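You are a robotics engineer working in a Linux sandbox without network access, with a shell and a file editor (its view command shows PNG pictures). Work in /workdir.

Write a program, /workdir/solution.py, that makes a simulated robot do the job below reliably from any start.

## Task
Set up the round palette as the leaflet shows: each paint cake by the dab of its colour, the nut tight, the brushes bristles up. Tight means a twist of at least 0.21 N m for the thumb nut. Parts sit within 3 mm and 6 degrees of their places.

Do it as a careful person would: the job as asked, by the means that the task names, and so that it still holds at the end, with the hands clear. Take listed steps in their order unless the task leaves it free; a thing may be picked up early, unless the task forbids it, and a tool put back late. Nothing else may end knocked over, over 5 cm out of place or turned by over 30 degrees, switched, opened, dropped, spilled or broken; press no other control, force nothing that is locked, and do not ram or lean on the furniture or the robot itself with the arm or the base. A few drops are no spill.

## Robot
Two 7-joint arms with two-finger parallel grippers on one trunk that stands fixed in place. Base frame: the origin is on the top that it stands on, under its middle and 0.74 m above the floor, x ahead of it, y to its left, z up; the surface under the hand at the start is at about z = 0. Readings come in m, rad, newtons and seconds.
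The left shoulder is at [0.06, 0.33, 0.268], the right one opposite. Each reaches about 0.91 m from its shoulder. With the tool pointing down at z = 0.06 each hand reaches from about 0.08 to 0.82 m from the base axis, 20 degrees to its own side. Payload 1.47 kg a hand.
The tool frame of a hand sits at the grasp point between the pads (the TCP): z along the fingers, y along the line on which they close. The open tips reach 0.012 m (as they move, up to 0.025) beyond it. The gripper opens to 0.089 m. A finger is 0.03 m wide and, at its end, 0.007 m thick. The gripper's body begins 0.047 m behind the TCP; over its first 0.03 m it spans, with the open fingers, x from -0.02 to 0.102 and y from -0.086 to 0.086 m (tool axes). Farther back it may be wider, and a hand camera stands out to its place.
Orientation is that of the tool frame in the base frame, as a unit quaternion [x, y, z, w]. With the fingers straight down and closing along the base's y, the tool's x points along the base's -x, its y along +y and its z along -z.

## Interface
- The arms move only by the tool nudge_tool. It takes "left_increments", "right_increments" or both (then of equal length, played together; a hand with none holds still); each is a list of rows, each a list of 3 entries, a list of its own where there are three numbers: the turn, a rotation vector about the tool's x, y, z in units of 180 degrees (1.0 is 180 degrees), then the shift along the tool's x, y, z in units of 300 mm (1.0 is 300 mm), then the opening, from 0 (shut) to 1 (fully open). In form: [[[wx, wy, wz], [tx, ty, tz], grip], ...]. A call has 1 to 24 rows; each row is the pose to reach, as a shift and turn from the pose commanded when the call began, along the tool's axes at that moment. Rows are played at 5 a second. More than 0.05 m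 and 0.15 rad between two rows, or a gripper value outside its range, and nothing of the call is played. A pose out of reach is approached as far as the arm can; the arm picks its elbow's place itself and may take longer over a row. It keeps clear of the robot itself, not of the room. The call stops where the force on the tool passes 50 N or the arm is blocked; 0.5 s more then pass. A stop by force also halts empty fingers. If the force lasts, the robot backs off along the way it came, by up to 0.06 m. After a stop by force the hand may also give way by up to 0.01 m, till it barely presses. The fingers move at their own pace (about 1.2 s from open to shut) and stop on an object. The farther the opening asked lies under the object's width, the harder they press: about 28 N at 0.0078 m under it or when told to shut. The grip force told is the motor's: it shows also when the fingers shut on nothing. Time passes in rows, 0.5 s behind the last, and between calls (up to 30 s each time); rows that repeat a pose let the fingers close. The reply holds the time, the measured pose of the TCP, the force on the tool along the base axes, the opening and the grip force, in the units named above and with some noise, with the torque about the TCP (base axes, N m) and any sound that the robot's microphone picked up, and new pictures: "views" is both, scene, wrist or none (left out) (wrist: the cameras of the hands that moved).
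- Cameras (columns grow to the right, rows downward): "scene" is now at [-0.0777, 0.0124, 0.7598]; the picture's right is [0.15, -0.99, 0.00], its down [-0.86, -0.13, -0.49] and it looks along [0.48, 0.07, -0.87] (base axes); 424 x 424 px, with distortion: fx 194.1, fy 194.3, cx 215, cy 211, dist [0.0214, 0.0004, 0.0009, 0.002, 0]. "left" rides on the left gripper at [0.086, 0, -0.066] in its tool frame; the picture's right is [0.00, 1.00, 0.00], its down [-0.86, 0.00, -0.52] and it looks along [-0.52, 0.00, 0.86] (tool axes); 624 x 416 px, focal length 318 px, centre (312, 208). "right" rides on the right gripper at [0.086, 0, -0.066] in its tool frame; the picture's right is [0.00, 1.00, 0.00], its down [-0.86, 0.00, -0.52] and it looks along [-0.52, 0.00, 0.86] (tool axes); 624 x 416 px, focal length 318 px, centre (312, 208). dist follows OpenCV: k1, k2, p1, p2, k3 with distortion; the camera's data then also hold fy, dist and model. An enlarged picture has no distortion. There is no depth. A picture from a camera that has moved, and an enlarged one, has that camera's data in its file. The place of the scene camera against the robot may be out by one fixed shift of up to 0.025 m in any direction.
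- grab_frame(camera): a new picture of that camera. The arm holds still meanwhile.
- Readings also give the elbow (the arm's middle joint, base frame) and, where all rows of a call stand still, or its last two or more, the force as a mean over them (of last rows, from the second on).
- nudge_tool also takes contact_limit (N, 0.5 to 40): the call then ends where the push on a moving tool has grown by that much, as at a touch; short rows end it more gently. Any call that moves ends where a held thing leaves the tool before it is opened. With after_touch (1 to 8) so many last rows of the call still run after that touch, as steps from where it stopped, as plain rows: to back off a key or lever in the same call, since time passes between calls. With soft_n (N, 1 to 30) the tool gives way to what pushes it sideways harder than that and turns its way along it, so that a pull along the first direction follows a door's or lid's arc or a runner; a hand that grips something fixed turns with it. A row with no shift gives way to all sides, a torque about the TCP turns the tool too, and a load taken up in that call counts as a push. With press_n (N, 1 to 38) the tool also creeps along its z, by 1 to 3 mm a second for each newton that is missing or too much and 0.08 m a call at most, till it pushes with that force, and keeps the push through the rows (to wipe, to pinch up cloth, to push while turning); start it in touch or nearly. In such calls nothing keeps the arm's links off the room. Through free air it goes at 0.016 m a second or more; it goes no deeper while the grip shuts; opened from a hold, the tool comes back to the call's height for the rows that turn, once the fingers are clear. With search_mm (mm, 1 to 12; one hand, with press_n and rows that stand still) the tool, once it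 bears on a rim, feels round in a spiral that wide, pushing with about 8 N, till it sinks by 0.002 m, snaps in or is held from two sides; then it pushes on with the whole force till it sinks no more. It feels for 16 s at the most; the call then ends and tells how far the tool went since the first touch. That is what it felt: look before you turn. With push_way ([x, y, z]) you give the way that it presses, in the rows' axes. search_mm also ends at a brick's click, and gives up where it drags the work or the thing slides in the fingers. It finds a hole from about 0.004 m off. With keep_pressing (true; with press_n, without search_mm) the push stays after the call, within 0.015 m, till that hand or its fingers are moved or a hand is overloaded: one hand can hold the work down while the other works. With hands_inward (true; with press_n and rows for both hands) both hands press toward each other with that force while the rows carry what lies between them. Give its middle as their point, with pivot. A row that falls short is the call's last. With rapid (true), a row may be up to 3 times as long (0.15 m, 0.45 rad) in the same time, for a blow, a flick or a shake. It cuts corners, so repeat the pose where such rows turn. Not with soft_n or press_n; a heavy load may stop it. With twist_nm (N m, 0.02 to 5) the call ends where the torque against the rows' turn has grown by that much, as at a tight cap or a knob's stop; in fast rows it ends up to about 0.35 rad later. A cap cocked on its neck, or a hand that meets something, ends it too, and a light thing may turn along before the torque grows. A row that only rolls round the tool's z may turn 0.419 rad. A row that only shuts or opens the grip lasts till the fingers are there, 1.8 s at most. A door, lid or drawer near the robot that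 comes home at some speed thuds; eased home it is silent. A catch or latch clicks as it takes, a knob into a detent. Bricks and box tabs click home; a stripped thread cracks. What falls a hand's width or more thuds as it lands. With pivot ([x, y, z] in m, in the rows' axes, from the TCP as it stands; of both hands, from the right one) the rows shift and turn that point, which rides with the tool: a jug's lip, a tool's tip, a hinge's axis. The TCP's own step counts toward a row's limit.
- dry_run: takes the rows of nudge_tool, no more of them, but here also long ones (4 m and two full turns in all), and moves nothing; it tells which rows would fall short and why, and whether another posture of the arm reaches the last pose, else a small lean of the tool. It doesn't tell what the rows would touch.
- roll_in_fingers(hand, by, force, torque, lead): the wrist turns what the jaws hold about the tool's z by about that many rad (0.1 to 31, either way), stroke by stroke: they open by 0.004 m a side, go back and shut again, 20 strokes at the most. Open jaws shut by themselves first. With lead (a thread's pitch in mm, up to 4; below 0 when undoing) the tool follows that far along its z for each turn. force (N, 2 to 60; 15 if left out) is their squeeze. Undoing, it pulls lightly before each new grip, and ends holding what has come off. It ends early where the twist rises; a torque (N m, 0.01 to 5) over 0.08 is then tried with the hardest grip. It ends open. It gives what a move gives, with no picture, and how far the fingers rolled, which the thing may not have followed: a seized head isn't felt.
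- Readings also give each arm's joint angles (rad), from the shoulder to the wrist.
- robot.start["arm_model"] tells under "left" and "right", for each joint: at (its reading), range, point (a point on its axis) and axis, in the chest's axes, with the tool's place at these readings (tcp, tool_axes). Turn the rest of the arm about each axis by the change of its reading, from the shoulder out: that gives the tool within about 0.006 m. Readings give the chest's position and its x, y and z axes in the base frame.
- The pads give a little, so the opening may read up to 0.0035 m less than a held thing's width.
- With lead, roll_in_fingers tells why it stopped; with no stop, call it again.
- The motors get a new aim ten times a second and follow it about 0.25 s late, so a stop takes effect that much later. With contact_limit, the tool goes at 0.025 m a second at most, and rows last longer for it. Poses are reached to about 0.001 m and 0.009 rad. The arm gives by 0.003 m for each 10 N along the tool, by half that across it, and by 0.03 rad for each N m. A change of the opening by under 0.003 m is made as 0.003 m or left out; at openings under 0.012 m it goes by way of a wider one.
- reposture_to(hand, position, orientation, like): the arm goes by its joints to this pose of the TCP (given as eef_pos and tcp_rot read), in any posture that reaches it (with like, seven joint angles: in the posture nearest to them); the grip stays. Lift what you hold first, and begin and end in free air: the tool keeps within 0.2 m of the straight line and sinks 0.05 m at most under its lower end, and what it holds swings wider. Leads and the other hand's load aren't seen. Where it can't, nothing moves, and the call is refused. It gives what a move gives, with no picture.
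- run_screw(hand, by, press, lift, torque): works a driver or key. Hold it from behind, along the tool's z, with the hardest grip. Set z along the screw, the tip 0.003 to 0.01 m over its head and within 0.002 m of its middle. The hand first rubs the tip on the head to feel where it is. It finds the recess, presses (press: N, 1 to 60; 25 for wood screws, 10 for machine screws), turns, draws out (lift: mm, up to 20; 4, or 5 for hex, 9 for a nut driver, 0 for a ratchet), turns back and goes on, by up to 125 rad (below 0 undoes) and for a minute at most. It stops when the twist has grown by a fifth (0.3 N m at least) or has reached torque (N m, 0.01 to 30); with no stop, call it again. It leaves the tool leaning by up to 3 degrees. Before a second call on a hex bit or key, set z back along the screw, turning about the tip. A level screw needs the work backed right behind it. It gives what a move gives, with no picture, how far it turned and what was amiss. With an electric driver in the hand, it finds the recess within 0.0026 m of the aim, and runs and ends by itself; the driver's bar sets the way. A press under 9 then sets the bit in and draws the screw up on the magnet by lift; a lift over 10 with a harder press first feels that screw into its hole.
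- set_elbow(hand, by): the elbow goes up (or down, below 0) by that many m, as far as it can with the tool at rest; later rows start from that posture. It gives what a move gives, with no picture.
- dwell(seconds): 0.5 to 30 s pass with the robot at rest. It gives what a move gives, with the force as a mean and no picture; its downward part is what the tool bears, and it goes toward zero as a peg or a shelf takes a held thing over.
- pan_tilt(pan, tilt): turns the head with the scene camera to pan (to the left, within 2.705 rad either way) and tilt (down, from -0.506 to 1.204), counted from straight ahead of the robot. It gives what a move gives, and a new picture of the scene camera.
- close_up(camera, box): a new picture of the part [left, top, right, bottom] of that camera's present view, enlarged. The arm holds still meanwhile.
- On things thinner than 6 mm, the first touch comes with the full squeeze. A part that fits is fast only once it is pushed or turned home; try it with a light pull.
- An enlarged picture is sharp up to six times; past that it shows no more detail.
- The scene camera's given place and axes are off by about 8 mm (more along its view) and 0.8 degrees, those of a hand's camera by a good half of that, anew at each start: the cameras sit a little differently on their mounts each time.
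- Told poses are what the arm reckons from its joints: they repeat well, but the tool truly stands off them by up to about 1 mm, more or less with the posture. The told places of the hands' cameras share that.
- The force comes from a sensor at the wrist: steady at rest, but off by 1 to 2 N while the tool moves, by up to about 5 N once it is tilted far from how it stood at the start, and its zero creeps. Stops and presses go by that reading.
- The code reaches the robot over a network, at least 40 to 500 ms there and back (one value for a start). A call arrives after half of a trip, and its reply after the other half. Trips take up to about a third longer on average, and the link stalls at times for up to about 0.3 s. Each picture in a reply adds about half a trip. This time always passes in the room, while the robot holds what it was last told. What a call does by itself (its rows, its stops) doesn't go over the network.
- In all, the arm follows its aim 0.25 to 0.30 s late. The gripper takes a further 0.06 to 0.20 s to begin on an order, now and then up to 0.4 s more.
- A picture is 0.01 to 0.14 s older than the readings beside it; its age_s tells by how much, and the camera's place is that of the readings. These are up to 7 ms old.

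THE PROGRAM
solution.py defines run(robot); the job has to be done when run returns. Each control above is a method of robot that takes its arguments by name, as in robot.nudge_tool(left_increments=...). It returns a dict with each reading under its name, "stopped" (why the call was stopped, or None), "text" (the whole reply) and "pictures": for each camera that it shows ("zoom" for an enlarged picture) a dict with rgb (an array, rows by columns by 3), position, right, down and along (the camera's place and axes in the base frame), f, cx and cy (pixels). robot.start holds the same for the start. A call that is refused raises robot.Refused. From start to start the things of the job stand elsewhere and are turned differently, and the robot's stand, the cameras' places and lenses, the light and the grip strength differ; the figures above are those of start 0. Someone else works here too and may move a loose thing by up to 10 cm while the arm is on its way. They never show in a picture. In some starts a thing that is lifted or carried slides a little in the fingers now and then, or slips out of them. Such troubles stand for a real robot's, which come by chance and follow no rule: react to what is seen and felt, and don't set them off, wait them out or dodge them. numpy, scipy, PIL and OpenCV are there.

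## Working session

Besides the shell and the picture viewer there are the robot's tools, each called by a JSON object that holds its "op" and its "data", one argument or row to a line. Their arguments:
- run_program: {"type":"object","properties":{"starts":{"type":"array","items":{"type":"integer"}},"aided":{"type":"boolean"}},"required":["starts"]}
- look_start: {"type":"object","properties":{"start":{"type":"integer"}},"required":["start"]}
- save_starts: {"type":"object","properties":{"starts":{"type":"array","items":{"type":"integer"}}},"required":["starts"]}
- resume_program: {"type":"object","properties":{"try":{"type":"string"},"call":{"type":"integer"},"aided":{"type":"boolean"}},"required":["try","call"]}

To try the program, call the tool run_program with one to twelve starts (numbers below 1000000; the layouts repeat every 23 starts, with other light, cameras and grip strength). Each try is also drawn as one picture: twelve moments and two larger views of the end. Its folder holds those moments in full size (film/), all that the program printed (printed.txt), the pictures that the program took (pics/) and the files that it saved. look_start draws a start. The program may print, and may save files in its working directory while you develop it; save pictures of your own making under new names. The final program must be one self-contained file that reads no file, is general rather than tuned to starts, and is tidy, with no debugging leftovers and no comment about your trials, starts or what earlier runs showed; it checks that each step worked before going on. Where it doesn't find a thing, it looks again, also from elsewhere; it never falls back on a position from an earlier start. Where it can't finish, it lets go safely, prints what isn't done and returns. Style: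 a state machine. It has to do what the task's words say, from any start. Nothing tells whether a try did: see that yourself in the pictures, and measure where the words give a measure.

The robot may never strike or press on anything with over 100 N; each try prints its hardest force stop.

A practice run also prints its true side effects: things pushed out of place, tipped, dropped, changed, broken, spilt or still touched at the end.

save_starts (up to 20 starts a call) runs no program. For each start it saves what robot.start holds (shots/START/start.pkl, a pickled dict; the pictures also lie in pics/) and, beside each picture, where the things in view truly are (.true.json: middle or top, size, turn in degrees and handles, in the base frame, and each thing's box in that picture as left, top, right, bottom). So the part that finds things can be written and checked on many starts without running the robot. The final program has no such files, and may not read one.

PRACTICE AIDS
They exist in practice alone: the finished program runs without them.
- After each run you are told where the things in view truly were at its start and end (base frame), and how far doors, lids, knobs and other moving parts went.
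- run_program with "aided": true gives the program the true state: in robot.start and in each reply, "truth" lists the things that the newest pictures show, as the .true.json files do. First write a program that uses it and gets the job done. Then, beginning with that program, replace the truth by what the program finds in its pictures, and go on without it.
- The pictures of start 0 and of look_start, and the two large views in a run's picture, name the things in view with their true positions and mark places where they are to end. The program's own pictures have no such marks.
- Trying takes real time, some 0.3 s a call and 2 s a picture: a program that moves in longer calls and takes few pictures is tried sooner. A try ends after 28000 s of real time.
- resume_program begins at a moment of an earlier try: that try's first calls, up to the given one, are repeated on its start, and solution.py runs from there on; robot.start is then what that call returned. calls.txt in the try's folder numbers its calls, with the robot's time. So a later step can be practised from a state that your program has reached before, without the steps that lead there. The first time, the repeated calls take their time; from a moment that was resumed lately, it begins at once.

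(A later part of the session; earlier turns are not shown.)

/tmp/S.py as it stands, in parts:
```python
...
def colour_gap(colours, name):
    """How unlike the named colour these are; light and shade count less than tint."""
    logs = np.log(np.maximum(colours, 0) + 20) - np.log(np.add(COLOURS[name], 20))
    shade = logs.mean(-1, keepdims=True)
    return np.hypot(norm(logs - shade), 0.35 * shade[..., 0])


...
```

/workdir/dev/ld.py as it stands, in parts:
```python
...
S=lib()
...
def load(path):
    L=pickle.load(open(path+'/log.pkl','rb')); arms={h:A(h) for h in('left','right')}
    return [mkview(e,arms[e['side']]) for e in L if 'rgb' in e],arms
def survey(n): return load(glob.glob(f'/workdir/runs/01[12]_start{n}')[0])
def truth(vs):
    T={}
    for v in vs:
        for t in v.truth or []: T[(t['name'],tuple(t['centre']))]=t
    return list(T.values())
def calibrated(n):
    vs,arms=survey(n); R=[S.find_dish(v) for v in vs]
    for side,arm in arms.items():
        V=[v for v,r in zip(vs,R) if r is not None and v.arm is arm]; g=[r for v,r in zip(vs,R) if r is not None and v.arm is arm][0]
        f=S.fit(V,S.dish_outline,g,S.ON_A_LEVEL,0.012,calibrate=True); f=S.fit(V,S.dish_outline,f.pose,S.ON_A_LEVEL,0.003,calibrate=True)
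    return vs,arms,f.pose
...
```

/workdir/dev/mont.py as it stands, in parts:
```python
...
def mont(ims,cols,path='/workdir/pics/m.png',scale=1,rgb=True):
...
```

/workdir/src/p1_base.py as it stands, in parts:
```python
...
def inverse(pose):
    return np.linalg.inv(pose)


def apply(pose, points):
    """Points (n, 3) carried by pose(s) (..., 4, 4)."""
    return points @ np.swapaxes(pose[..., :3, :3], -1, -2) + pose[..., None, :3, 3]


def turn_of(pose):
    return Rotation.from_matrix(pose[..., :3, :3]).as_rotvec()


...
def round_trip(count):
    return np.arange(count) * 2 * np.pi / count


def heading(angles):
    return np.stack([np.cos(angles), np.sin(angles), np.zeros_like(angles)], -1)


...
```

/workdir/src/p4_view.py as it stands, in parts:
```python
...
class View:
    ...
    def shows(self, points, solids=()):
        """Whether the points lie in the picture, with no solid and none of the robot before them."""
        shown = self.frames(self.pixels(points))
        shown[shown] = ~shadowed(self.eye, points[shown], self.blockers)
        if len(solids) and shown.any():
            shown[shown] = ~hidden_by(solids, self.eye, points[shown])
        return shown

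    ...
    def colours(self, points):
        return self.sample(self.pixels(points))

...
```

```bash
cd /workdir; cat src/p4_view.py src/p5_fit.py
```

```text
# ---------------------------------------------------------------------------------------------
# Pictures
# ---------------------------------------------------------------------------------------------

LOOKING_DOWN = 0.5435       # pitch of the tool at which its camera looks straight down
MAT_COLOUR = np.array([112.0, 130.0, 152.0])
PLAN_CELL = 0.0015


def shadowed(eye, points, balls):
    """Whether a ball lies between the eye and each of the points."""
    ways = points - eye
    lengths = norm(ways)[..., None]
    offsets = balls[:, :3] - eye
    along = ways @ offsets.T / lengths
    near = np.clip(along, 0, lengths)
    return (norm(offsets) ** 2 - near * (2 * along - near) < balls[:, 3] ** 2).any(-1)


def hidden_by(solids, eye, points):
    """Whether a solid lies between the eye and each of the points."""
    ways = unit(eye - points)
    reach = norm(eye - points)
    gone = np.full(len(points), 0.002)
    hidden = np.zeros(len(points), bool)
    solids = [solid for solid in solids
              if shadowed(eye, points, np.array([[*solid.pose[:3, 3], solid.reach]])).any()]
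    for _ in range(14):
        gap = nearest(solids, points + ways * gone[:, None], 0.1)
        hidden |= (gap < 0.0002) & (gone < reach)
        gone += np.maximum(gap, 0.002)
    return hidden


def tint_of(colours):
    """Log ratios of red and of blue to green; they do not depend on the brightness."""
    logs = np.log(np.maximum(colours, 8))
    return logs[..., ::2] - logs[..., 1:2]


def mat_tint(rgb):
    """The tint of the mat in a picture that shows much of it: the commonest bluish one."""
    colours = cv2.blur(rgb, (5, 5))[::4, ::4].reshape(-1, 3).astype(float)
    tints = tint_of(colours[colours[:, 1] > 80])
    blueness = tints[:, 1] - tints[:, 0]
    tint = np.median(tints[blueness >= np.median(blueness)], 0)
    for _ in range(3):
        gaps = norm(tints - tint)
        tint = np.median(tints[gaps <= max(0.08, gaps.min())], 0)
    return tint


class View:
    """A picture of a hand's camera, balanced so that the mat has its usual colour."""

    def __init__(self, arm, picture, blockers):
        self.arm, self.tool, self.blockers = arm, arm.pose, blockers
        axes = np.c_[picture["right"], picture["down"], picture["along"]]
        self.told = frame(picture["position"], Rotation.from_matrix(axes).as_rotvec())
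        self.focal, self.centre = picture["f"], np.array([picture["cx"], picture["cy"]]) - 0.5
        rgb = np.ascontiguousarray(picture["rgb"])
        self.size = np.array(rgb.shape[1::-1])
        if arm.mat_tint is None:
            arm.mat_tint = mat_tint(rgb)
        smooth = cv2.blur(rgb.astype(np.float32), (3, 3))
        mat = (norm(tint_of(smooth) - arm.mat_tint) < 0.08) & (smooth[..., 1] > 60)
        green = np.median(smooth[mat, 1]) if mat.mean() > 0.03 else MAT_COLOUR[1]
        gain = MAT_COLOUR / (green * np.exp(np.insert(arm.mat_tint, 1, 0)))
        self.image = (rgb * gain).astype(np.float32)

    @property
    def pose(self):
        return self.told @ frame(*self.arm.camera_error.reshape(2, 3))

    @property
    def eye(self):
        return self.pose[:3, 3]

    def pixels(self, points):
        pose = self.pose
        local = (points - pose[:3, 3]) @ pose[:3, :3]
        return local[..., :2] / np.maximum(local[..., 2:], 1e-3) * self.focal + self.centre

    def on_level(self, pixels, level):
        """The points at that height which the pixels show."""
        flat = (np.asarray(pixels, float) - self.centre) / self.focal
        rays = np.concatenate([flat, np.ones_like(flat[..., :1])], -1) @ self.pose[:3, :3].T
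        return self.eye + rays * (level - self.eye[2]) / np.minimum(rays[..., 2:], -1e-3)

    def scale(self, points):
        """Pixels to the metre at the points."""
        return self.focal / norm(points - self.eye)

    def frames(self, pixels):
        return ((pixels > 3) & (pixels < self.size - 4)).all(-1)

    def shows(self, points, solids=()):
        """Whether the points lie in the picture, with no solid and none of the robot before them."""
        shown = self.frames(self.pixels(points))
        shown[shown] = ~shadowed(self.eye, points[shown], self.blockers)
        if len(solids) and shown.any():
            shown[shown] = ~hidden_by(solids, self.eye, points[shown])
        return shown

    def sample(self, pixels):
        """The colours at pixels (..., 2)."""
        grid = pixels.reshape(-1, pixels.shape[-2], 2).astype(np.float32)
        colours = cv2.remap(self.image, grid, None, cv2.INTER_LINEAR, borderMode=cv2.BORDER_REPLICATE)
        return colours.reshape(pixels.shape[:-1] + (3,))

    def colours(self, points):
        return self.sample(self.pixels(points))

    def plan(self, centre, reach, level, cell=PLAN_CELL):
        """The picture as a map of the plane at that height: (its points, their colours)."""
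        steps = np.arange(-reach, reach, cell)
        points = np.stack(np.meshgrid(centre[0] + steps, centre[1] + steps, [level]), -1)[:, :, 0]
        pose = self.pose
        lens = np.array([[self.focal, 0, self.centre[0]], [0, self.focal, self.centre[1]], [0, 0, 1]])
        warp = lens @ pose[:3, :3].T @ np.c_[[cell, 0, 0], [0, cell, 0], points[0, 0] - pose[:3, 3]]
        return points, cv2.warpPerspective(self.image, warp, points.shape[:2],
                                           flags=cv2.INTER_LINEAR | cv2.WARP_INVERSE_MAP)


class Eyes:
    """Takes the hand cameras to where they see what is asked for."""

    def __init__(self, link, room):
        self.link, self.room = link, room

    def snap(self, arm):
        picture = self.link.call("grab_frame", camera=arm.side)["pictures"][arm.side]
        fingers = carried(arm.pose, finger_balls(arm.opening)) + [0, 0, 0, 0.0015]
        body = [arm.column, arm.shape(arm.joints[None])[1][0], self.room.other(arm).balls(), MAST]
        return View(arm, picture, np.vstack([fingers, *body]))

    def look_at(self, arm, target, distance, pitch=LOOKING_DOWN, earlier=(), without=None):
        """A view of target from about that distance and pitch, unlike the earlier views."""
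        self.room.make_way_for(arm)
        yaws, pitches, scales = (grid.ravel() for grid in np.meshgrid(
            round_trip(10), np.array([-0.15, 0.15, LOOKING_DOWN, 0.9]), np.array([1, 1.35])))
        poses = yawed(yaws) @ FINGERS_DOWN @ frame(turn=np.outer(pitches, [0, 1, 0]))
        sights = apply(poses @ CAMERA_MOUNT, np.array([[0, -0.15 * distance, distance]]))[:, 0]
        eyes = (poses @ CAMERA_MOUNT)[:, :3, 3]
        poses = moved(poses, target - eyes - (sights - eyes) * scales[:, None])
        eyes = (poses @ CAMERA_MOUNT)[:, :3, 3]
        costs = 1.5 * np.abs(pitches - pitch) + 2 * (scales - 1)
        for view in earlier:
            costs += 2 * np.maximum(1 - norm(turn_of(inverse(view.tool) @ poses)) / 1.6, 0)
        blockers = np.vstack([arm.column, self.room.other(arm).balls(), MAST]) + [0, 0, 0, 0.015]
        sightlines = target + np.linspace(0.15, 1, 30)[:, None, None] * (eyes - target)
        solids = [solid for solid in self.room.uprights(without) if solid not in UNSURVEYED]
        costs += 3 * shadowed(target, eyes, blockers) + 3 * (nearest(solids, sightlines).min(0) < 0.008)
        self.room.travel_to_any(arm, poses, costs)
        return self.snap(arm)

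# ---------------------------------------------------------------------------------------------
# Fitting outlines to pictures
#
# An outline is an array (n, 4, 3): for each sample of an edge its point, its tangent and the
# normals of the two faces that meet there.
# ---------------------------------------------------------------------------------------------

EDGE_CONTRAST = 6.0
ON_A_LEVEL = (0.01, 0.01, 0.00005, 0.0005, 0.0005, 0.2)      # slack of a thing that stands flat
ROUGHLY_FLAT = (0.01, 0.01, 0.01, 0.02, 0.02, 0.2)
ANY_WAY = (0.005, 0.005, 0.005, 0.15, 0.15, 0.15)
CAMERA_SLACK = np.array([0.004, 0.004, 0.004, 0.01, 0.01, 0.01])


def edge_samples(points, tangents, face, other_face):
    return np.stack(np.broadcast_arrays(points, unit(tangents), face, other_face), 1)


def oval_edge(half_axes, count, centre, face=None, wall=False):
    """A round edge: on a face, on a wall, or where the two meet."""
    outward = heading(round_trip(count) + np.pi / count)
    scale = np.append(np.broadcast_to(half_axes, 2), 0)
    return edge_samples(centre + outward * scale, np.cross(UP, outward) * scale,
                        outward if face is None else face, outward if wall else face)


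def square_edge(half_side, count, level, face, wall=False):
    outward = np.repeat(heading(round_trip(4)), count, 0)
    along = np.cross(UP, outward)
    shares = np.tile(np.linspace(-1, 1, count + 2)[1:-1], 4)[:, None]
    return edge_samples((outward + along * shares) * half_side + level * UP, along,
                        face, outward if wall else face)


def flank_edges(radius, levels, eye):
    """The two lines where a cylinder's wall turns away from the eye."""
    spread = np.arccos(min(radius / norm(eye[:2]), 1))
    outward = heading(np.arctan2(eye[1], eye[0]) + np.repeat([-spread, spread], len(levels)))
    points = outward * radius + np.outer(np.tile(levels, 2), UP)
    return edge_samples(points, UP, unit(eye - points), unit(eye - points))


def placed(pose, outline):
    result = outline @ pose[:3, :3].T
    result[:, 0] += pose[:3, 3]
    return result


def face_outline(kind, side=1):
    """The edges of a part's upper (1) or lower (-1) face."""
    face, level = side * UP, side * kind.height / 2
    if kind.square:
        holes = [oval_edge(PLATE_HOLE_RADIUS, 8, hole + level * UP, face) for hole in PLATE_HOLES]
        return np.concatenate([square_edge(kind.radius, 10, level, face, wall=True),
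                               square_edge(PLATE_SQUARE_HALF, 2, level, face), *holes])
    rim = oval_edge(kind.radius, 36, level * UP, face, wall=True)
    return np.concatenate([rim, oval_edge(SLEEVE_BORE, 24, level * UP, face)]) if kind is SLEEVE else rim


def part_outline(kind, eye):
    """All edges of a part that an eye at that place in its frame may see."""
    foot = -kind.height / 2
    if kind is BRUSH:
        bands = [oval_edge(kind.radius, 16, (foot + level) * UP, wall=True)
                 for level in (BRUSH_HANDLE, BRUSH_FERRULE)]
        return np.concatenate([flank_edges(kind.radius, foot + np.linspace(0.01, BRUSH_FERRULE - 0.002, 30), eye),
                               oval_edge(kind.radius / 2, 8, foot * UP, -UP), *bands])
    faces = [face_outline(kind, 1), face_outline(kind, -1)]
    if not kind.square and norm(eye[:2]) > 0.25 * abs(eye[2]):
        faces.append(flank_edges(kind.radius, np.arange(foot + 0.003, -foot - 0.002, 0.003), eye))
    return np.concatenate(faces)


def dish_outline(eye=None):
    dab = oval_edge(DAB_HALF_AXES, 16, np.array([DAB_RING, 0, DAB_LEVEL]), UP)
    return np.concatenate([oval_edge(DISH_RADIUS - 0.0005, 72, (DISH_FLOOR - 0.001) * UP, UP),
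                           *[placed(turn, dab) for turn in yawed(round_trip(len(DAB_ORDER)))]])


@dataclass
class Trace:
    """The edges that one view shows near an outline."""
    view: View
    points: np.ndarray      # the outline's samples that the view can show, in the thing's frame
    pixels: np.ndarray      # the nearest edge to each
    normals: np.ndarray
    sharp: np.ndarray       # whether there is an edge at all
    share: float            # of the samples that face the camera, those that it can show

    def misfit(self, pose):
        return np.sum((self.view.pixels(apply(pose, self.points)) - self.pixels) * self.normals, 1)


def trace(view, outline_for, pose, reach, solids):
    """Looks across each sample of the outline for the strongest edge within reach (m)."""
    outline = outline_for(apply(inverse(pose), view.eye[None])[0])
    points, tangents, *faces = placed(pose, outline).transpose(1, 0, 2)
    facing = np.max([np.sum(face * unit(view.eye - points), 1) for face in faces], 0) > 0.1
    shown = facing & view.shows(points, solids)
    if not shown.any():
        return None
    points, pixels = points[shown], view.pixels(points[shown])
    along = unit(view.pixels(points + 1e-4 * tangents[shown]) - pixels)
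    normals = along[:, ::-1] * [1, -1]
    span = max(reach * view.scale(points).mean(), 2)
    offsets = np.arange(-np.ceil(span) - 1.5, np.ceil(span) + 2, 0.5)
    strips = (pixels[:, None, None] + offsets[:, None, None] * normals[:, None, None]
              + np.array([-1, 0, 1])[:, None] * along[:, None, None])
    profiles = view.sample(strips.reshape(len(points), -1, 2)).reshape(len(points), -1, 3, 3).mean(2)
    slopes, offsets = norm(profiles[:, 4:] - profiles[:, :-4]) / 2, offsets[2:-2]
    before, here, after = slopes[:, :-2], slopes[:, 1:-1], slopes[:, 2:]
    peaks = np.where((here >= before) & (here >= after), here, 0)
    best = (np.sqrt(peaks) * np.exp(-0.5 * (offsets[1:-1] / span) ** 2)).argmax(1)
    rows = np.arange(len(points)), best
    fine = 0.25 * (after - before)[rows] / np.maximum((2 * here - before - after)[rows], 1e-3)
    found = pixels + (offsets[1:-1][best] + np.clip(fine, -0.25, 0.25))[:, None] * normals
    return Trace(view, outline[shown, 0], found, normals, peaks[rows] > EDGE_CONTRAST,
                 shown.sum() / facing.sum())


@dataclass
class Fit:
    pose: np.ndarray
    support: float      # share of the shown samples that lie on an edge
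    shown: float        # share of the outline that the best view shows


def fit(views, outline_for, guess, slack, reach, solids=(), axes=np.eye(4), calibrate=False):
    """Moves a pose until its outline lies on the edges in the views.

    slack tells how far the guess may be out, in shift and turn along the given axes. With
    calibrate, the error of the camera on its mount is fitted too.
    """
    pivot = frame(guess[:3, 3], turn_of(axes))
    arm, slack = views[0].arm, np.array(slack)
    state = np.r_[np.zeros(6), arm.camera_error / CAMERA_SLACK] if calibrate else np.zeros(6)

    def pose_at(state):
        if calibrate:
            arm.camera_error = state[6:] * CAMERA_SLACK
        return pivot @ frame(*(state[:6] * slack).reshape(2, 3)) @ inverse(pivot) @ guess

    def residuals(state):
        pose = pose_at(state)
        misfits = np.concatenate([each.misfit(pose)[each.sharp] for each in traces])
        return np.r_[2 * misfits / np.sqrt(1 + (misfits / tolerance) ** 2), state]

    for shrink in (1, 0.5, 0.25, 0):
        traces = [each for view in views if (each := trace(view, outline_for, pose_at(state), reach * shrink, solids))]
        if not traces:
            return Fit(guess, 0.0, 0.0)
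        tolerance = 0.8 + 0.5 * reach * shrink * views[0].scale(guess[:3, 3])
        state = least_squares(residuals, state, max_nfev=6).x
    pose = pose_at(state)
    near = [each.sharp & (np.abs(each.misfit(pose)) < 0.9 + 0.0002 * each.view.scale(pose[:3, 3])) for each in traces]
    return Fit(pose, np.concatenate(near).mean(), max(each.share for each in traces))


def edge_field(colours):
    """Direction of the edges in a map, as cosine and sine of twice their angle."""
    smooth = cv2.GaussianBlur(colours, (0, 0), 0.8)
    across, down = (cv2.Sobel(smooth, -1, *order) / 8 for order in ((1, 0), (0, 1)))
    strength = (across ** 2 + down ** 2).sum(-1) + EDGE_CONTRAST ** 2
    return (across ** 2 - down ** 2).sum(-1) / strength, (2 * across * down).sum(-1) / strength


def matches(view, outline, poses, centre, reach, cell=PLAN_CELL, least=0.45):
    """Where a flat outline, in one of the poses about the origin, shows near centre; best first."""
    level = placed(poses[0], outline)[0, 0, 2]
    margin = norm(outline[:, 0, :2]).max()
    points, colours = view.plan(centre, reach + margin, level, cell)
    field = edge_field(colours)
    half = int(margin / cell) + 2
    scores = []
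    for pose in poses:
        samples = placed(pose, outline)
        columns, rows = np.rint(samples[:, 0, :2] / cell).astype(int).T + half
        doubled = 2 * np.arctan2(samples[:, 1, 1], samples[:, 1, 0])
        kernels = np.zeros((2, 2 * half + 1, 2 * half + 1), np.float32)
        np.add.at(kernels, (slice(None), rows, columns), -np.array([np.cos(doubled), np.sin(doubled)]) / len(outline))
        scores.append(sum(cv2.filter2D(part, -1, kernel) for part, kernel in zip(field, kernels)))
    best, turn = np.max(scores, 0), np.argmax(scores, 0)
    peaks = np.argwhere((best > least) & (best == ndimage.maximum_filter(best, half)))
    peaks = sorted((tuple(peak) for peak in peaks), key=lambda peak: -best[peak])
    return [moved(poses[turn[peak]], points[peak] * [1, 1, 0]) for peak in peaks
            if norm(points[peak][:2] - centre[:2]) < reach and view.shows(points[peak][None])[0]]
```

```bash
cd /workdir; cat src/p6_find.py src/p7_grip.py; cat dev/collect.py dev/fake.py dev/ld.py dev/mont.py dev/build.sh
```

```text
# ---------------------------------------------------------------------------------------------
# Finding the kit
# ---------------------------------------------------------------------------------------------


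def colour_gap(colours, name):
    """How unlike the named colour these are; light and shade count less than tint."""
    logs = np.log(np.maximum(colours, 0) + 20) - np.log(np.add(COLOURS[name], 20))
    shade = logs.mean(-1, keepdims=True)
    return np.hypot(norm(logs - shade), 0.35 * shade[..., 0])


def find_dish(view, solids=()):
    """The dish's pose, with its x axis toward the first dab, if the view shows it."""
    middle = view.on_level(view.centre, 0)
    turns = np.radians(np.arange(360))
    slots = np.arange(360)[:, None] + np.arange(len(DAB_ORDER)) * 360 // len(DAB_ORDER)
    for pose in matches(view, dish_outline()[:72], np.eye(4)[None], middle, view.eye[2], 0.003, 0.35)[:4]:
        ring = pose[:3, 3] + heading(turns) * DAB_RING + DAB_LEVEL * UP
        colours, shown = view.colours(ring), view.shows(ring)
        likeness = np.array([shown * (colour_gap(colours, "white") - colour_gap(colours, name))
                             for name in DAB_ORDER]).T
        scores = ndimage.uniform_filter1d(likeness[slots % 360, np.arange(len(DAB_ORDER))].mean(1), 9, mode="wrap")
        if scores.max() > 0.1:
            found = fit([view], dish_outline, pose @ yawed(turns[scores.argmax()]), ROUGHLY_FLAT, 0.006, solids)
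            if found.support > 0.6 and found.shown > 0.35:
                return levelled(found.pose, 0)
    return None


@dataclass
class Sighting:
    pose: np.ndarray
    colour: str
    merit: float


def outline_of(kind):
    return lambda eye: part_outline(kind, eye)


def resting(kind, level=0.0):
    """The poses, about the origin, in which a part stands upright on that level."""
    turns = np.radians(np.arange(0, 90, 9)) if kind.square else np.zeros(1)
    return moved(yawed(turns), (level + kind.height / 2) * UP)


def lying(level, bearing):
    """The pose, about the origin, of a part that lies with its axis on that level."""
    return moved(yawed(bearing) @ frame(turn=(0, np.pi / 2, 0)), level * UP)


def colour_of(view, kind, pose, solids=()):
    """The name of the colour that a part of this kind shows at pose, and how far off it is."""
    if kind is BRUSH:
        spots = np.outer(np.linspace(0.015, BRUSH_HANDLE - 0.005, 12) - kind.height / 2, UP)
        names = ["lacquer"]
    else:
        side = np.sign((view.eye - pose[:3, 3]) @ pose[:3, 2])
        spots = heading(round_trip(12)) * kind.radius * (0.25 if kind is SLEEVE else 0.5) + side * kind.height / 2 * UP
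        names = {CAKE: CAKE_ORDER, PLATE: ["wood"], NUT: ["brass"], SLEEVE: ["bore"]}[kind]
    spots = apply(pose, spots)
    spots = spots[view.shows(spots, solids)]
    if len(spots) < 4:
        return None, np.inf
    colour = np.median(view.colours(spots), 0)
    name = min([*names, "white", "mat"], key=lambda name: colour_gap(colour, name))
    return (name, colour_gap(colour, name)) if name in names else (None, np.inf)


def inspect(view, kind, guess, slack=ON_A_LEVEL, reach=0.003, solids=()):
    """The part of this kind that the view shows at about that pose, if there is one."""
    found = fit([view], outline_of(kind), guess, slack, reach, solids)
    colour, gap = colour_of(view, kind, found.pose, solids)
    merit = found.support * found.shown ** 0.3 - 0.6 * gap
    return Sighting(found.pose, colour, merit) if merit > 0.6 and found.shown > 0.55 else None


def streaks(points, mask, least):
    """The patches of a map that are that long at least: (middle, bearing, length, width)."""
    contours = cv2.findContours(mask.astype(np.uint8), cv2.RETR_EXTERNAL, cv2.CHAIN_APPROX_NONE)[0]
    cell = points[0, 1, 0] - points[0, 0, 0]
    for contour in contours:
        middle, sides, angle = cv2.minAreaRect(contour)
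        if max(sides) * cell >= least:
            yield (points[0, 0] * [1, 1, 0] + np.append(middle, 0) * cell,
                   np.radians(angle + 90 * (sides[1] > sides[0])), max(sides) * cell, min(sides) * cell)


def brush_guesses(view, centre, reach):
    """Poses in which a brush may lie, from the streaks of red; on a rest it has wood beside it."""
    points, colours = view.plan(centre, reach + BRUSH.height, BRUSH_ON_REST)
    red = tint_of(cv2.blur(colours, (3, 3)))[..., 0] > 0.72
    for middle, bearing, length, width in streaks(points, red, 0.06):
        for way in (bearing, bearing + np.pi) if width < 0.02 and length < 0.125 else ():
            collar = middle + heading(way) * length / 2 + BRUSH_ON_REST * UP
            beside = np.array([collar - heading(way) * back + heading(way + np.pi / 2) * side
                               for back in (0.015, 0.025, 0.035) for side in (-0.012, 0.012)])
            on_rest = np.median(tint_of(view.colours(beside)) @ [1, -1]) > 0.2
            level = BRUSH_ON_REST if on_rest else BRUSH.radius
            collar = view.on_level(view.pixels(collar), level) * [1, 1, 0]
            pose = moved(lying(level, way), collar + heading(way) * (BRUSH.height / 2 - BRUSH_HANDLE))
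            if norm(pose[:2, 3] - centre[:2]) < reach:
                yield pose


def overlap(kind, pose, other):
    """Whether two poses are too near each other to be those of two parts."""
    return solid_of(kind, other).distance(pose[:3, 3]) < (0.016 if kind is BRUSH else kind.radius / 2)


def sightings(view, kind, centre, reach, solids=()):
    """The parts of this kind that stand within reach of centre, the surest first."""
    if kind is BRUSH:
        guesses = brush_guesses(view, centre, reach)
    else:
        guesses = matches(view, face_outline(kind), resting(kind), centre, reach)
        guesses = [guess for guess in guesses if colour_of(view, kind, guess, solids)[1] < 0.5]
    found = filter(None, [inspect(view, kind, guess, solids=solids) for guess in guesses])
    distinct = []
    for sighting in sorted(found, key=lambda sighting: -sighting.merit):
        if not any(overlap(kind, sighting.pose, other.pose) for other in distinct):
            distinct.append(sighting)
    return distinct


def chart_mat(views, centre):
    """A map of the table: (its points, where it was seen, where the mat lies bare)."""
    seen = bare = False
    for view in views:
        points, colours = view.plan(centre, 0.85, 0, 0.005)
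        shown = view.shows(points)
        seen = seen | shown
        bare = bare | shown & (norm(tint_of(colours) - tint_of(MAT_COLOUR)) < 0.08) & (colours[..., 1] > 60)
    patches = ndimage.label(ndimage.binary_opening(bare))[0]
    return points, seen, patches == 1 + np.bincount(patches.ravel())[1:].argmax()


def backdrop(points, bare, dish):
    """Solids for the leaflet behind the dish, the wall and the corners of the table before it."""
    xs, ys = points[0, :, 0], points[:, 0, 1]
    limit = dish[0, 3] + 0.34
    depths = np.where(bare & (xs < limit), xs, dish[0, 3] + DISH_RADIUS).max(1)
    runs = ndimage.label((depths < limit - 0.03) & (np.abs(ys - dish[1, 3]) < 0.4))[0]
    if not runs.any():
        raise Setback("the leaflet is not to be seen")
    along = runs == 1 + np.bincount(runs)[1:].argmax()
    middle = ys[along].mean()
    slope, front = stats.siegelslopes(depths[along], ys[along] - middle)
    foot = moved(yawed(-np.arctan(slope)), (front, middle, 0))
    length = LEAFLET_HEIGHT / np.cos(LEAFLET_LEAN)
    half_width = max(LEAFLET_WIDTH, np.ptp(ys[along])) / 2 + 0.005
    return [Solid(foot @ frame(turn=(0, LEAFLET_LEAN, 0)) @ frame((0.08, 0, length / 2)), (0.08, half_width), length / 2),
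            Solid(frame((front + LEAFLET_DEPTH + 0.5, middle, 0)), (0.5, 2), 1.5),
            *[Solid(frame((front + 0.25, middle + side, 0)), (0.2, 0.52), LEAFLET_HEIGHT) for side in (-1, 1)]]


def clutter(points, seen, bare, known):
    """Solids for whatever else lies on the mat."""
    table = cv2.fillConvexPoly(np.zeros(bare.shape, np.uint8), cv2.convexHull(np.argwhere(bare)[:, ::-1].astype(np.int32)), 1)
    unexplained = ndimage.binary_erosion(table, iterations=4) & seen & ~bare
    unexplained[unexplained] = nearest(known, points[unexplained] + 0.004 * UP) > 0.008
    unexplained = ndimage.binary_opening(unexplained, np.ones((5, 5)))
    return [Solid(moved(yawed(bearing), middle), (length / 2, width / 2), CLUTTER_HEIGHT)
            for middle, bearing, length, width in streaks(points, unexplained, 0.08)]


def rest_under(brush):
    """The piece of a rest that carries a brush in that pose, if it lies on one."""
    if abs(brush[2, 3] - BRUSH_ON_REST) > 0.004 or abs(brush[2, 2]) > 0.08:
        return None
    middle = brush[:3, 3] + brush[:3, 2] * (np.mean(REST_SPAN) - BRUSH.height / 2)
    pose = moved(yawed(np.arctan2(brush[1, 2], brush[0, 2])), middle * [1, 1, 0])
    return Solid(pose, (np.ptp(REST_SPAN) / 2, REST_HALF_WIDTH), REST_TOP)

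# ---------------------------------------------------------------------------------------------
# Choosing a grip
# ---------------------------------------------------------------------------------------------

PICK_RISE = 0.075
FINGER_PLAY, RELEASE_PLAY, SQUEEZE = 0.014, 0.009, 0.008


@dataclass
class Slot:
    """Where a part belongs."""
    pose: np.ndarray        # in the dish's frame
    mouth: float            # how far over its seat the part first meets the well, post or hole

    def rise(self, kind):
        """How far over its seat the part arrives: clear of the post."""
        return max(self.mouth + 0.03, POST_TOP + 0.015 - self.pose[2, 3] + kind.height / 2)


def hold_for(kind, grip):
    """The pose of a part in the frame of the tool that grips it so."""
    tool = FINGERS_DOWN @ frame(turn=(0, grip.pitch, 0))
    across = np.copysign(grip.depth - FINGER_HALF_WIDTH * np.cos(grip.pitch), grip.pitch)
    level = grip.level - kind.height / 2 + FINGER_HALF_WIDTH * np.sin(abs(grip.pitch))
    return inverse(moved(tool, np.array([across, 0, level]) - fingertip(2 * kind.radius) * tool[:3, 2]))


def spins(kind, count=18):
    """The turns about its axis that leave a part as it is."""
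    return yawed(round_trip(4 if kind.square else count))


def pick_ways(room, arm, part, hold):
    """The ways to take a part from where it lies, so that it sits in the fingers at hold."""
    kind, turns = part.kind, spins(part.kind)
    if kind.reversible:
        turns = np.concatenate([turns, turns @ FINGERS_DOWN])
    tools = part.pose @ turns @ inverse(hold)
    level = 0.35 if lean(part.pose) % np.pi < 0.7 or lean(part.pose) > np.pi - 0.7 else 0.1
    tools = tools[(np.abs(tools[:, 2, 1]) < level) & (tools[:, 2, 2] < -0.6)]
    return room.descents(arm, tools, PICK_RISE, 2 * kind.radius + FINGER_PLAY, part) if len(tools) else []


def place_ways(room, arm, part, hold, slot):
    """The ways to bring a part that sits in the fingers at hold to its slot."""
    tools = room.dish @ slot.pose @ spins(part.kind) @ inverse(hold)
    return room.descents(arm, tools, slot.rise(part.kind), 2 * part.kind.radius + RELEASE_PLAY, part)


def choose_grip(room, part, slot, habit, failed=()):
    """The best (arm, grip, ways to pick) that also gets the part into its slot."""
    best, best_cost = None, np.inf
    for grip in sorted(part.kind.grips, key=lambda grip: grip.cost):
        hold = hold_for(part.kind, grip)
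        for arm in room.arms:
            cost = grip.cost + 0.3 * (arm is not habit) + 2 * failed.count((arm, grip))
            picks = pick_ways(room, arm, part, hold) if cost < best_cost else []
            if not picks or cost + picks[0].cost >= best_cost:
                continue
            places = place_ways(room, arm, part, hold, slot)
            if places and cost + picks[0].cost + places[0].cost < best_cost:
                best, best_cost = (arm, grip, picks), cost + picks[0].cost + places[0].cost
    if best is None:
        raise NoWay(f"no hand can take the {part} to its place")
    return best


def run(robot):
    import pickle,time
    link=Link(robot); arms=[Arm(link,s) for s in('left','right')]; room=Room(arms); eyes=Eyes(link,room)
    log=[]
    def keep(v,name):
        log.append(dict(name=name,side=v.arm.side,tool=v.tool,told=v.told,focal=v.focal,centre=v.centre,rgb=v.rgb,blockers=v.blockers,truth=link.readings.get('truth')))
    dish=[t for t in robot.start['truth'] if 'dish' in t['name']][0]
    for arm in arms: arm.set_opening(0.012)
    order=sorted(arms,key=lambda a:a.outward*a.pose[1,3],reverse=True)
    room.park(order[0])
    for arm in order[::-1]:
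        vs=[]
        for k,p in enumerate((LOOKING_DOWN,0.1,0.9)):
            try:
                vs.append(eyes.look_at(arm,np.array([*dish['centre'][:2],0.012]),0.42,p,vs)); keep(vs[-1],'dish')
            except Setback as e: print('SETBACK',e)
        for x,y in ((0.55,0.1),(0.12,0.1),(0.3,0.38),(0.55,0.5),(0.2,0.68)):
            try: keep(eyes.look_at(arm,np.array([x,y*arm.outward,0]),0.48),'survey')
            except Setback as e: print('SETBACK',x,y,e)
        room.park(arm)
    pickle.dump(log,open('log.pkl','wb'))
# kinematic stand-in for the robot, for planning tests
import numpy as np,pickle,json,glob
from scipy.spatial.transform import Rotation as Ro
class Refused(Exception): pass
class Fake:
    Refused=Refused
    def __init__(s,n):
        s.start=pickle.load(open(f'/workdir/shots/{n}/start.pkl','rb')); s.t=0; s.n=0
    def reposture_to(s,hand,position,orientation,like):
        q0=np.array(s.start[hand+'_joint angles']); s.t+=1.1+abs(np.array(like)-q0).max()/0.95; s.n+=1
        r={hand+'_eef_pos':position,hand+'_tcp_rot':orientation,hand+'_joint angles':like,'stopped':None}
        s.start={**s.start,**r}
        return r
def truth(s):
    T={}
    for f in glob.glob(f'/workdir/shots/{s}/pics/*.true.json'):
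        for t in json.load(open(f))['things']: T[(t['name'],tuple(t['centre']))]=t
    return list(T.values())
import sys,pickle,glob,types,numpy as np,cv2,importlib.util
sys.path[:0]=['/workdir/dev']
from mont import mont
import fake
np.set_printoptions(precision=4,suppress=True,linewidth=220)
def lib():
    m=types.ModuleType('S'); sys.modules['S']=m
    src=''.join(open(f).read() for f in sorted(glob.glob('/workdir/src/p*.py')))
    open('/tmp/S.py','w').write(src); exec(compile(src,'/tmp/S.py','exec'),m.__dict__); return m
S=lib()
def mkview(e,arm):
    arm.pose=e['tool']; t=e['told']
    v=S.View(arm,dict(position=t[:3,3],right=t[:3,0],down=t[:3,1],along=t[:3,2],f=e['focal'],cx=e['centre'][0]+.5,cy=e['centre'][1]+.5,rgb=e['rgb']),e['blockers'])
    v.rgb=e['rgb']; v.name=e['name']; v.truth=e.get('truth'); v.e=e; return v
class A:
    def __init__(s,side): s.side=side; s.camera_error=np.zeros(6); s.load=None; s.mat_tint=None
def load(path):
    L=pickle.load(open(path+'/log.pkl','rb')); arms={h:A(h) for h in('left','right')}
    return [mkview(e,arms[e['side']]) for e in L if 'rgb' in e],arms
def survey(n): return load(glob.glob(f'/workdir/runs/01[12]_start{n}')[0])
def truth(vs):
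    T={}
    for v in vs:
        for t in v.truth or []: T[(t['name'],tuple(t['centre']))]=t
    return list(T.values())
def calibrated(n):
    vs,arms=survey(n); R=[S.find_dish(v) for v in vs]
    for side,arm in arms.items():
        V=[v for v,r in zip(vs,R) if r is not None and v.arm is arm]; g=[r for v,r in zip(vs,R) if r is not None and v.arm is arm][0]
        f=S.fit(V,S.dish_outline,g,S.ON_A_LEVEL,0.012,calibrate=True); f=S.fit(V,S.dish_outline,f.pose,S.ON_A_LEVEL,0.003,calibrate=True)
    return vs,arms,f.pose
def draw(v,outline_for,pose,half=None,scale=3,solids=()):
    t=S.trace(v,outline_for,pose,0,solids); c=v.pixels(pose[:3,3]); 
    if t is None: return np.zeros((10,10,3),np.uint8)
    px=v.pixels(S.apply(pose,t.points)); half=half or int(abs(px-c).max()+8)
    M=np.array([[scale,0,-(c[0]-half)*scale],[0,scale,-(c[1]-half)*scale]],float)
    im=np.clip(cv2.warpAffine(v.image,M,(int(2*half*scale),)*2,flags=cv2.INTER_CUBIC),0,255).astype(np.uint8)
    m=abs(t.misfit(pose))
    for p,s,e in zip(px,t.sharp,m):
        q=(M@[*p,1]).round().astype(int); cv2.circle(im,tuple(map(int,q)),1,(0,255,0) if s and e<1 else (255,0,0) if s else (0,0,255),-1)
    return im
import cv2,numpy as np
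def mont(ims,cols,path='/workdir/pics/m.png',scale=1,rgb=True):
    ims=[np.ascontiguousarray(i[...,::-1] if rgb and i.ndim==3 else i) for i in ims]
    ims=[cv2.cvtColor(i,cv2.COLOR_GRAY2BGR) if i.ndim==2 else i for i in ims]
    if scale!=1: ims=[cv2.resize(i,None,fx=scale,fy=scale,interpolation=cv2.INTER_CUBIC if scale>1 else cv2.INTER_AREA) for i in ims]
    H=max(i.shape[0] for i in ims);W=max(i.shape[1] for i in ims)
    rows=(len(ims)+cols-1)//cols
    o=np.zeros((rows*H,cols*W,3),np.uint8)
    for k,i in enumerate(ims): o[k//cols*H:k//cols*H+i.shape[0],k%cols*W:k%cols*W+i.shape[1]]=i
    cv2.imwrite(path,o)
#!/bin/bash
# concatenates the parts (and optional extra files) into solution.py
cd /workdir; cat src/p*.py "$@" > solution.py
```

View /workdir/start0/pics/000_scene.png

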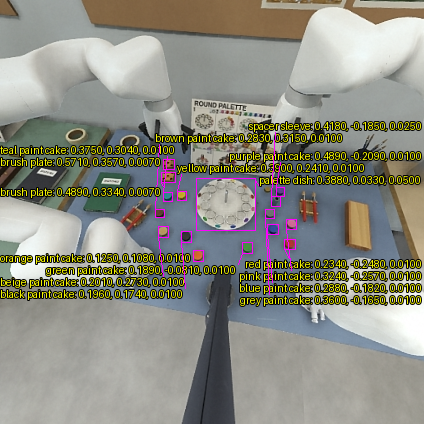

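```bash
cd /workdir; ls pics | head -50; ls runs; ls runs/003_start0 runs/003_start0/pics 2>/dev/null | head -40; cat runs/010_start0/calls.txt | head -60
```

```text
m.png
m2.png
002_start1
003_start0
004_start0
005_start0
006_start0
007_start0
008_start0
009_start0
010_start0
011_start0
011_start10
011_start4
012_start1
012_start11
012_start2
012_start3
012_start5
012_start6
012_start7
012_start8
012_start9
runs/003_start0:
calls.txt
film
film.png
pics
printed.txt
solution.py

runs/003_start0/pics:
000_left.json
000_left.png
000_right.json
000_right.png
000_scene.json
000_scene.png
001_left.json
001_left.png
001_right.json
001_right.png
001_scene.json
001_scene.png
002_zoom.json
002_zoom.png
003_zoom.json
003_zoom.png
004_zoom.json
004_zoom.png
005_zoom.json
005_zoom.png
006_zoom.json
006_zoom.png
007_zoom.json
007_zoom.png
1 3.1 s reposture_to
2 7.2 s reposture_to
3 8.6 s nudge_tool
4 12.4 s nudge_tool
5 14.6 s nudge_tool
6 15.7 s nudge_tool
7 18.1 s reposture_to
8 21.5 s nudge_tool
9 22.4 s nudge_tool
10 24.2 s reposture_to
11 27.6 s nudge_tool
12 28.5 s nudge_tool
13 29.6 s reposture_to
14 32.5 s nudge_tool
15 33.4 s nudge_tool
16 34.4 s reposture_to
17 37.3 s nudge_tool
18 38.1 s nudge_tool
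19 39.2 s reposture_to
20 42.3 s nudge_tool
21 43.2 s nudge_tool
22 44.2 s reposture_to
23 47.5 s nudge_tool
24 48.4 s nudge_tool
25 49.4 s reposture_to
26 52.2 s nudge_tool
27 53.1 s nudge_tool
28 54.2 s reposture_to
29 57.2 s nudge_tool
30 58.1 s nudge_tool
31 59.1 s reposture_to
32 62.1 s nudge_tool
33 63.4 s nudge_tool
34 64.7 s nudge_tool
35 66.6 s reposture_to
36 67.9 s nudge_tool
37 70.4 s reposture_to
38 72.3 s nudge_tool
39 73.8 s nudge_tool
40 75.4 s nudge_tool
41 77.4 s nudge_tool
42 81.1 s reposture_to
43 86.9 s nudge_tool
44 87.9 s nudge_tool
45 89.2 s nudge_tool
46 89.3 s grab_frame
47 92.1 s reposture_to
48 93.4 s nudge_tool
49 95.0 s reposture_to
50 95.1 s grab_frame
51 99.3 s nudge_tool
52 101.0 s nudge_tool
53 102.5 s nudge_tool
54 104.8 s reposture_to
55 104.9 s grab_frame
56 110.5 s nudge_tool
57 113.0 s nudge_tool
58 114.2 s nudge_tool
59 116.2 s reposture_to
60 117.3 s nudge_tool
```

```bash
cd /workdir; python3 -c "
import sys; sys.path[:0]=['dev']
from mont import mont
import cv2,glob
fs=sorted(glob.glob('runs/003_start0/pics/*zoom.png'))
ims=[cv2.imread(f) for f in fs]; print([i.shape for i in ims])
mont(ims[:6],3,rgb=False,scale=0.7)
"; cat runs/010_start0/solution.py | tail -80
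```

```text
[(424, 424, 3), (424, 424, 3), (424, 424, 3), (424, 424, 3), (424, 424, 3), (424, 424, 3)]
import sys,time; sys.path.insert(0,'/workdir/dev')
from xl import *
D=np.array([0.3885,0.0335]); YAW=-8.25
def run(robot):
    x=Y(robot); h='right'
    x.mv(h,w=0.0,hold=1)
    for k in range(8):
        x.mv(h,R=x.cmd[h][1]@Ro.from_rotvec([0,0,0.012]).as_matrix(),hold=1); print('   yaw',Ro.from_matrix(x.pose(h)[1]).as_euler('xyz')[2])
        if abs(x.last['right_wrist_torque'][2])>0.33: break
    x.mv(h,w=0.04); x.up(h,0.08)
    for yaw,tilt,d in [(180,31,0.2),(90,31,0.2),(90,-10,0.22)]:
        R=down(yaw,tilt); x.to(h,eye([0.41,-0.37,0.02],R,d),R); x.shot(h,'brush'); x.shot(h,'brushz',[156,60,468,268] if yaw==180 else [156,104,468,312])
    x.save()
```

View /workdir/pics/m.png

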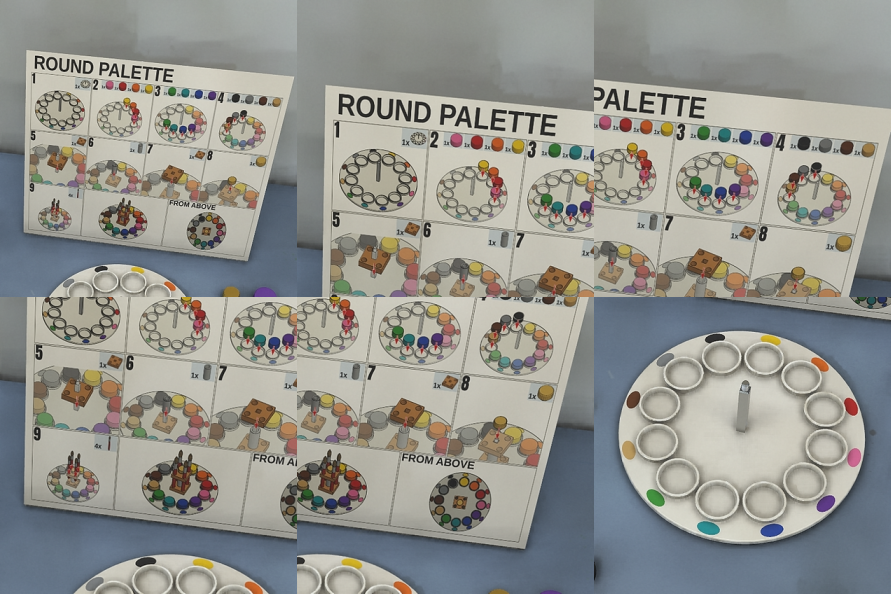

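```bash
cd /workdir; df -h . | tail -1; cat > /tmp/t1.py <<'E'
import sys; sys.path[:0]=['/workdir/dev']
from ld import *
for n in range(12):
    vs,arms,dish=calibrated(n)
    pts=S.apply(dish,S.heading(S.round_trip(12))*S.DAB_RING+S.DAB_LEVEL*S.UP)
    cols=[]
    for p in pts:
        c=[v.colours(p[None])[0] for v in vs if v.name=='dish' and v.shows(p[None])[0]]
        c=np.median(c,0); cols.append(min(S.CAKE_ORDER,key=lambda k:S.colour_gap(c,k)))
    print(n,tuple(cols)==S.DAB_ORDER,[ (a,b) for a,b in zip(cols,S.DAB_ORDER) if a!=b], np.degrees(np.arctan2(dish[1,0],dish[0,0])).round(1))
print(truth(vs)[:4])
E
python3 /tmp/t1.py; ls runs/011_start0/pics | head -12; cat runs/011_start0/pics/001_*.json | head -30
```

```text
/dev/vda        252G  1.8G   80G   3% /
0 True [] -7.8
1 True [] 8.5
2 True [] -0.0
3 True [] 1.3
4 True [] -0.0
5 True [] 2.0
6 True [] 0.0
7 True [] -1.0
8 True [] -0.6
9 True [] 0.0
10 True [] 0.1
11 True [] -0.1
[{'name': 'palette dish', 'centre': [0.35, -0.22, 0.05], 'size': [0.272, 0.272, 0.1], 'yaw': -90.0, 'tilt': 0, 'foot_top_z': [0.0, 0.1]}, {'name': 'yellow paint cake', 'centre': [0.37, -0.024, 0.01], 'size': [0.038, 0.038, 0.019], 'yaw': -95.0, 'tilt': 0, 'foot_top_z': [0.0, 0.019]}, {'name': 'orange paint cake', 'centre': [0.191, -0.046, 0.01], 'size': [0.038, 0.038, 0.019], 'yaw': -104.0, 'tilt': 0, 'foot_top_z': [0.0, 0.019]}, {'name': 'pink paint cake', 'centre': [0.284, -0.457, 0.01], 'size': [0.038, 0.038, 0.019], 'yaw': 163.0, 'tilt': 0, 'foot_top_z': [0.0, 0.019]}]
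000_left.json
000_left.png
000_right.json
000_right.png
000_scene.json
000_scene.png
006_right.json
006_right.png
008_right.json
008_right.png
011_right.json
011_right.pngcat: 'runs/011_start0/pics/001_*.json': No such file or directory
```

```bash
cd /workdir; cat > /tmp/t1.py <<'E'
import sys; sys.path[:0]=['/workdir/dev']
from ld import *
vs,arms=survey(3)
for v in vs[:6]:
    m=S.inverse(S.CAMERA_MOUNT)@S.inverse(v.tool)@v.told
    print(v.arm.side,m[:3,3]*1000,S.turn_of(m)*1000)
L=pickle.load(open('runs/008_start0/log.pkl','rb'))
print(type(L),len(L)); print([ (e['name'],e['hand']) for e in L]); print(L[0].keys(), L[0]['state'].keys() if isinstance(L[0]['state'],dict) else L[0]['state'])
E
python3 /tmp/t1.py; cat dev/xl.py | sed -n 1,92p | grep -n "def \|grab" 
```

```text
right [-0.0628  0.7958  0.1937] [-1.0709  0.5066 -1.0409]
right [-0.7799 -0.1493 -0.2044] [ 0.1012 -1.4388  0.9675]
right [ 0.8432  0.8547 -0.4854] [1.2138 0.1186 0.0459]
right [ 0.609  -0.2884 -0.4113] [0.4523 1.6034 1.3244]
right [-0.2486  0.6996 -0.3858] [-1.4375  0.6894 -0.4313]
right [ 0.5503  0.5813 -0.4255] [-0.9611  1.5628  0.9888]
<class 'list'> 9
[('pdone', 'left'), ('slook', 'right'), ('shover', 'right'), ('pdone', 'left'), ('nlook', 'right'), ('nhover', 'right'), ('non', 'right'), ('rolled', 'right'), ('rolled', 'right')]
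dict_keys(['position', 'right', 'down', 'along', 'f', 'cx', 'cy', 'age_s', 'rgb', 'name', 'hand', 'state']) dict_keys(['stopped', 'time_s', 'left_eef_pos', 'left_tcp_rot', 'left_wrist_force', 'left_wrist_torque', 'left_width', 'left_gripper_force', 'left_joint angles', 'left_elbow', 'right_eef_pos', 'right_tcp_rot', 'right_wrist_force', 'right_wrist_torque', 'right_width', 'right_gripper_force', 'right_joint angles', 'right_elbow', "left joints allow a turn about the tool's z of", 'chest position', 'chest axes', 'head pan, tilt'])
5:def down(yaw=0,tilt=0):
9:    def __init__(s,robot):
11:    def pose(s,h): return np.array(s.last[h+'_eef_pos']),Ro.from_quat(s.last[h+'_tcp_rot']).as_matrix()
12:    def go(s,h,p=None,R=None,grip=None,step=0.045,rstep=0.14,hold=0,**kw):
28:    def shot(s,h,name,box=None):
29:        r=s.r.grab_frame(camera=h) if box is None else s.r.close_up(camera=h,box=box)
33:    def save(s): pickle.dump(s.log,open('log.pkl','wb'))
34:def eye(target,R,dist):
39:    def __init__(s,start,h):
43:    def fk(s,q):
50:    def ik(s,p,R,seed):
58:def repo(x,h,p,R):
68:def lookR(a,xhint=(0,0,1)):
72:def tip(w): return 0.012-0.042+np.sqrt(0.055**2-(w/2-0.0089)**2)
74:    def __init__(s,robot):
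76:    def say(s,h,tag=''):
79:    def to(s,h,p,R):
81:    def mv(s,h,p=None,R=None,w=None,step=0.04,rstep=0.14,hold=0,tag='',**kw):
92:    def up(s,h,dz,**kw): return s.mv(h,s.cmd[h][0]+[0,0,dz],**kw)
```

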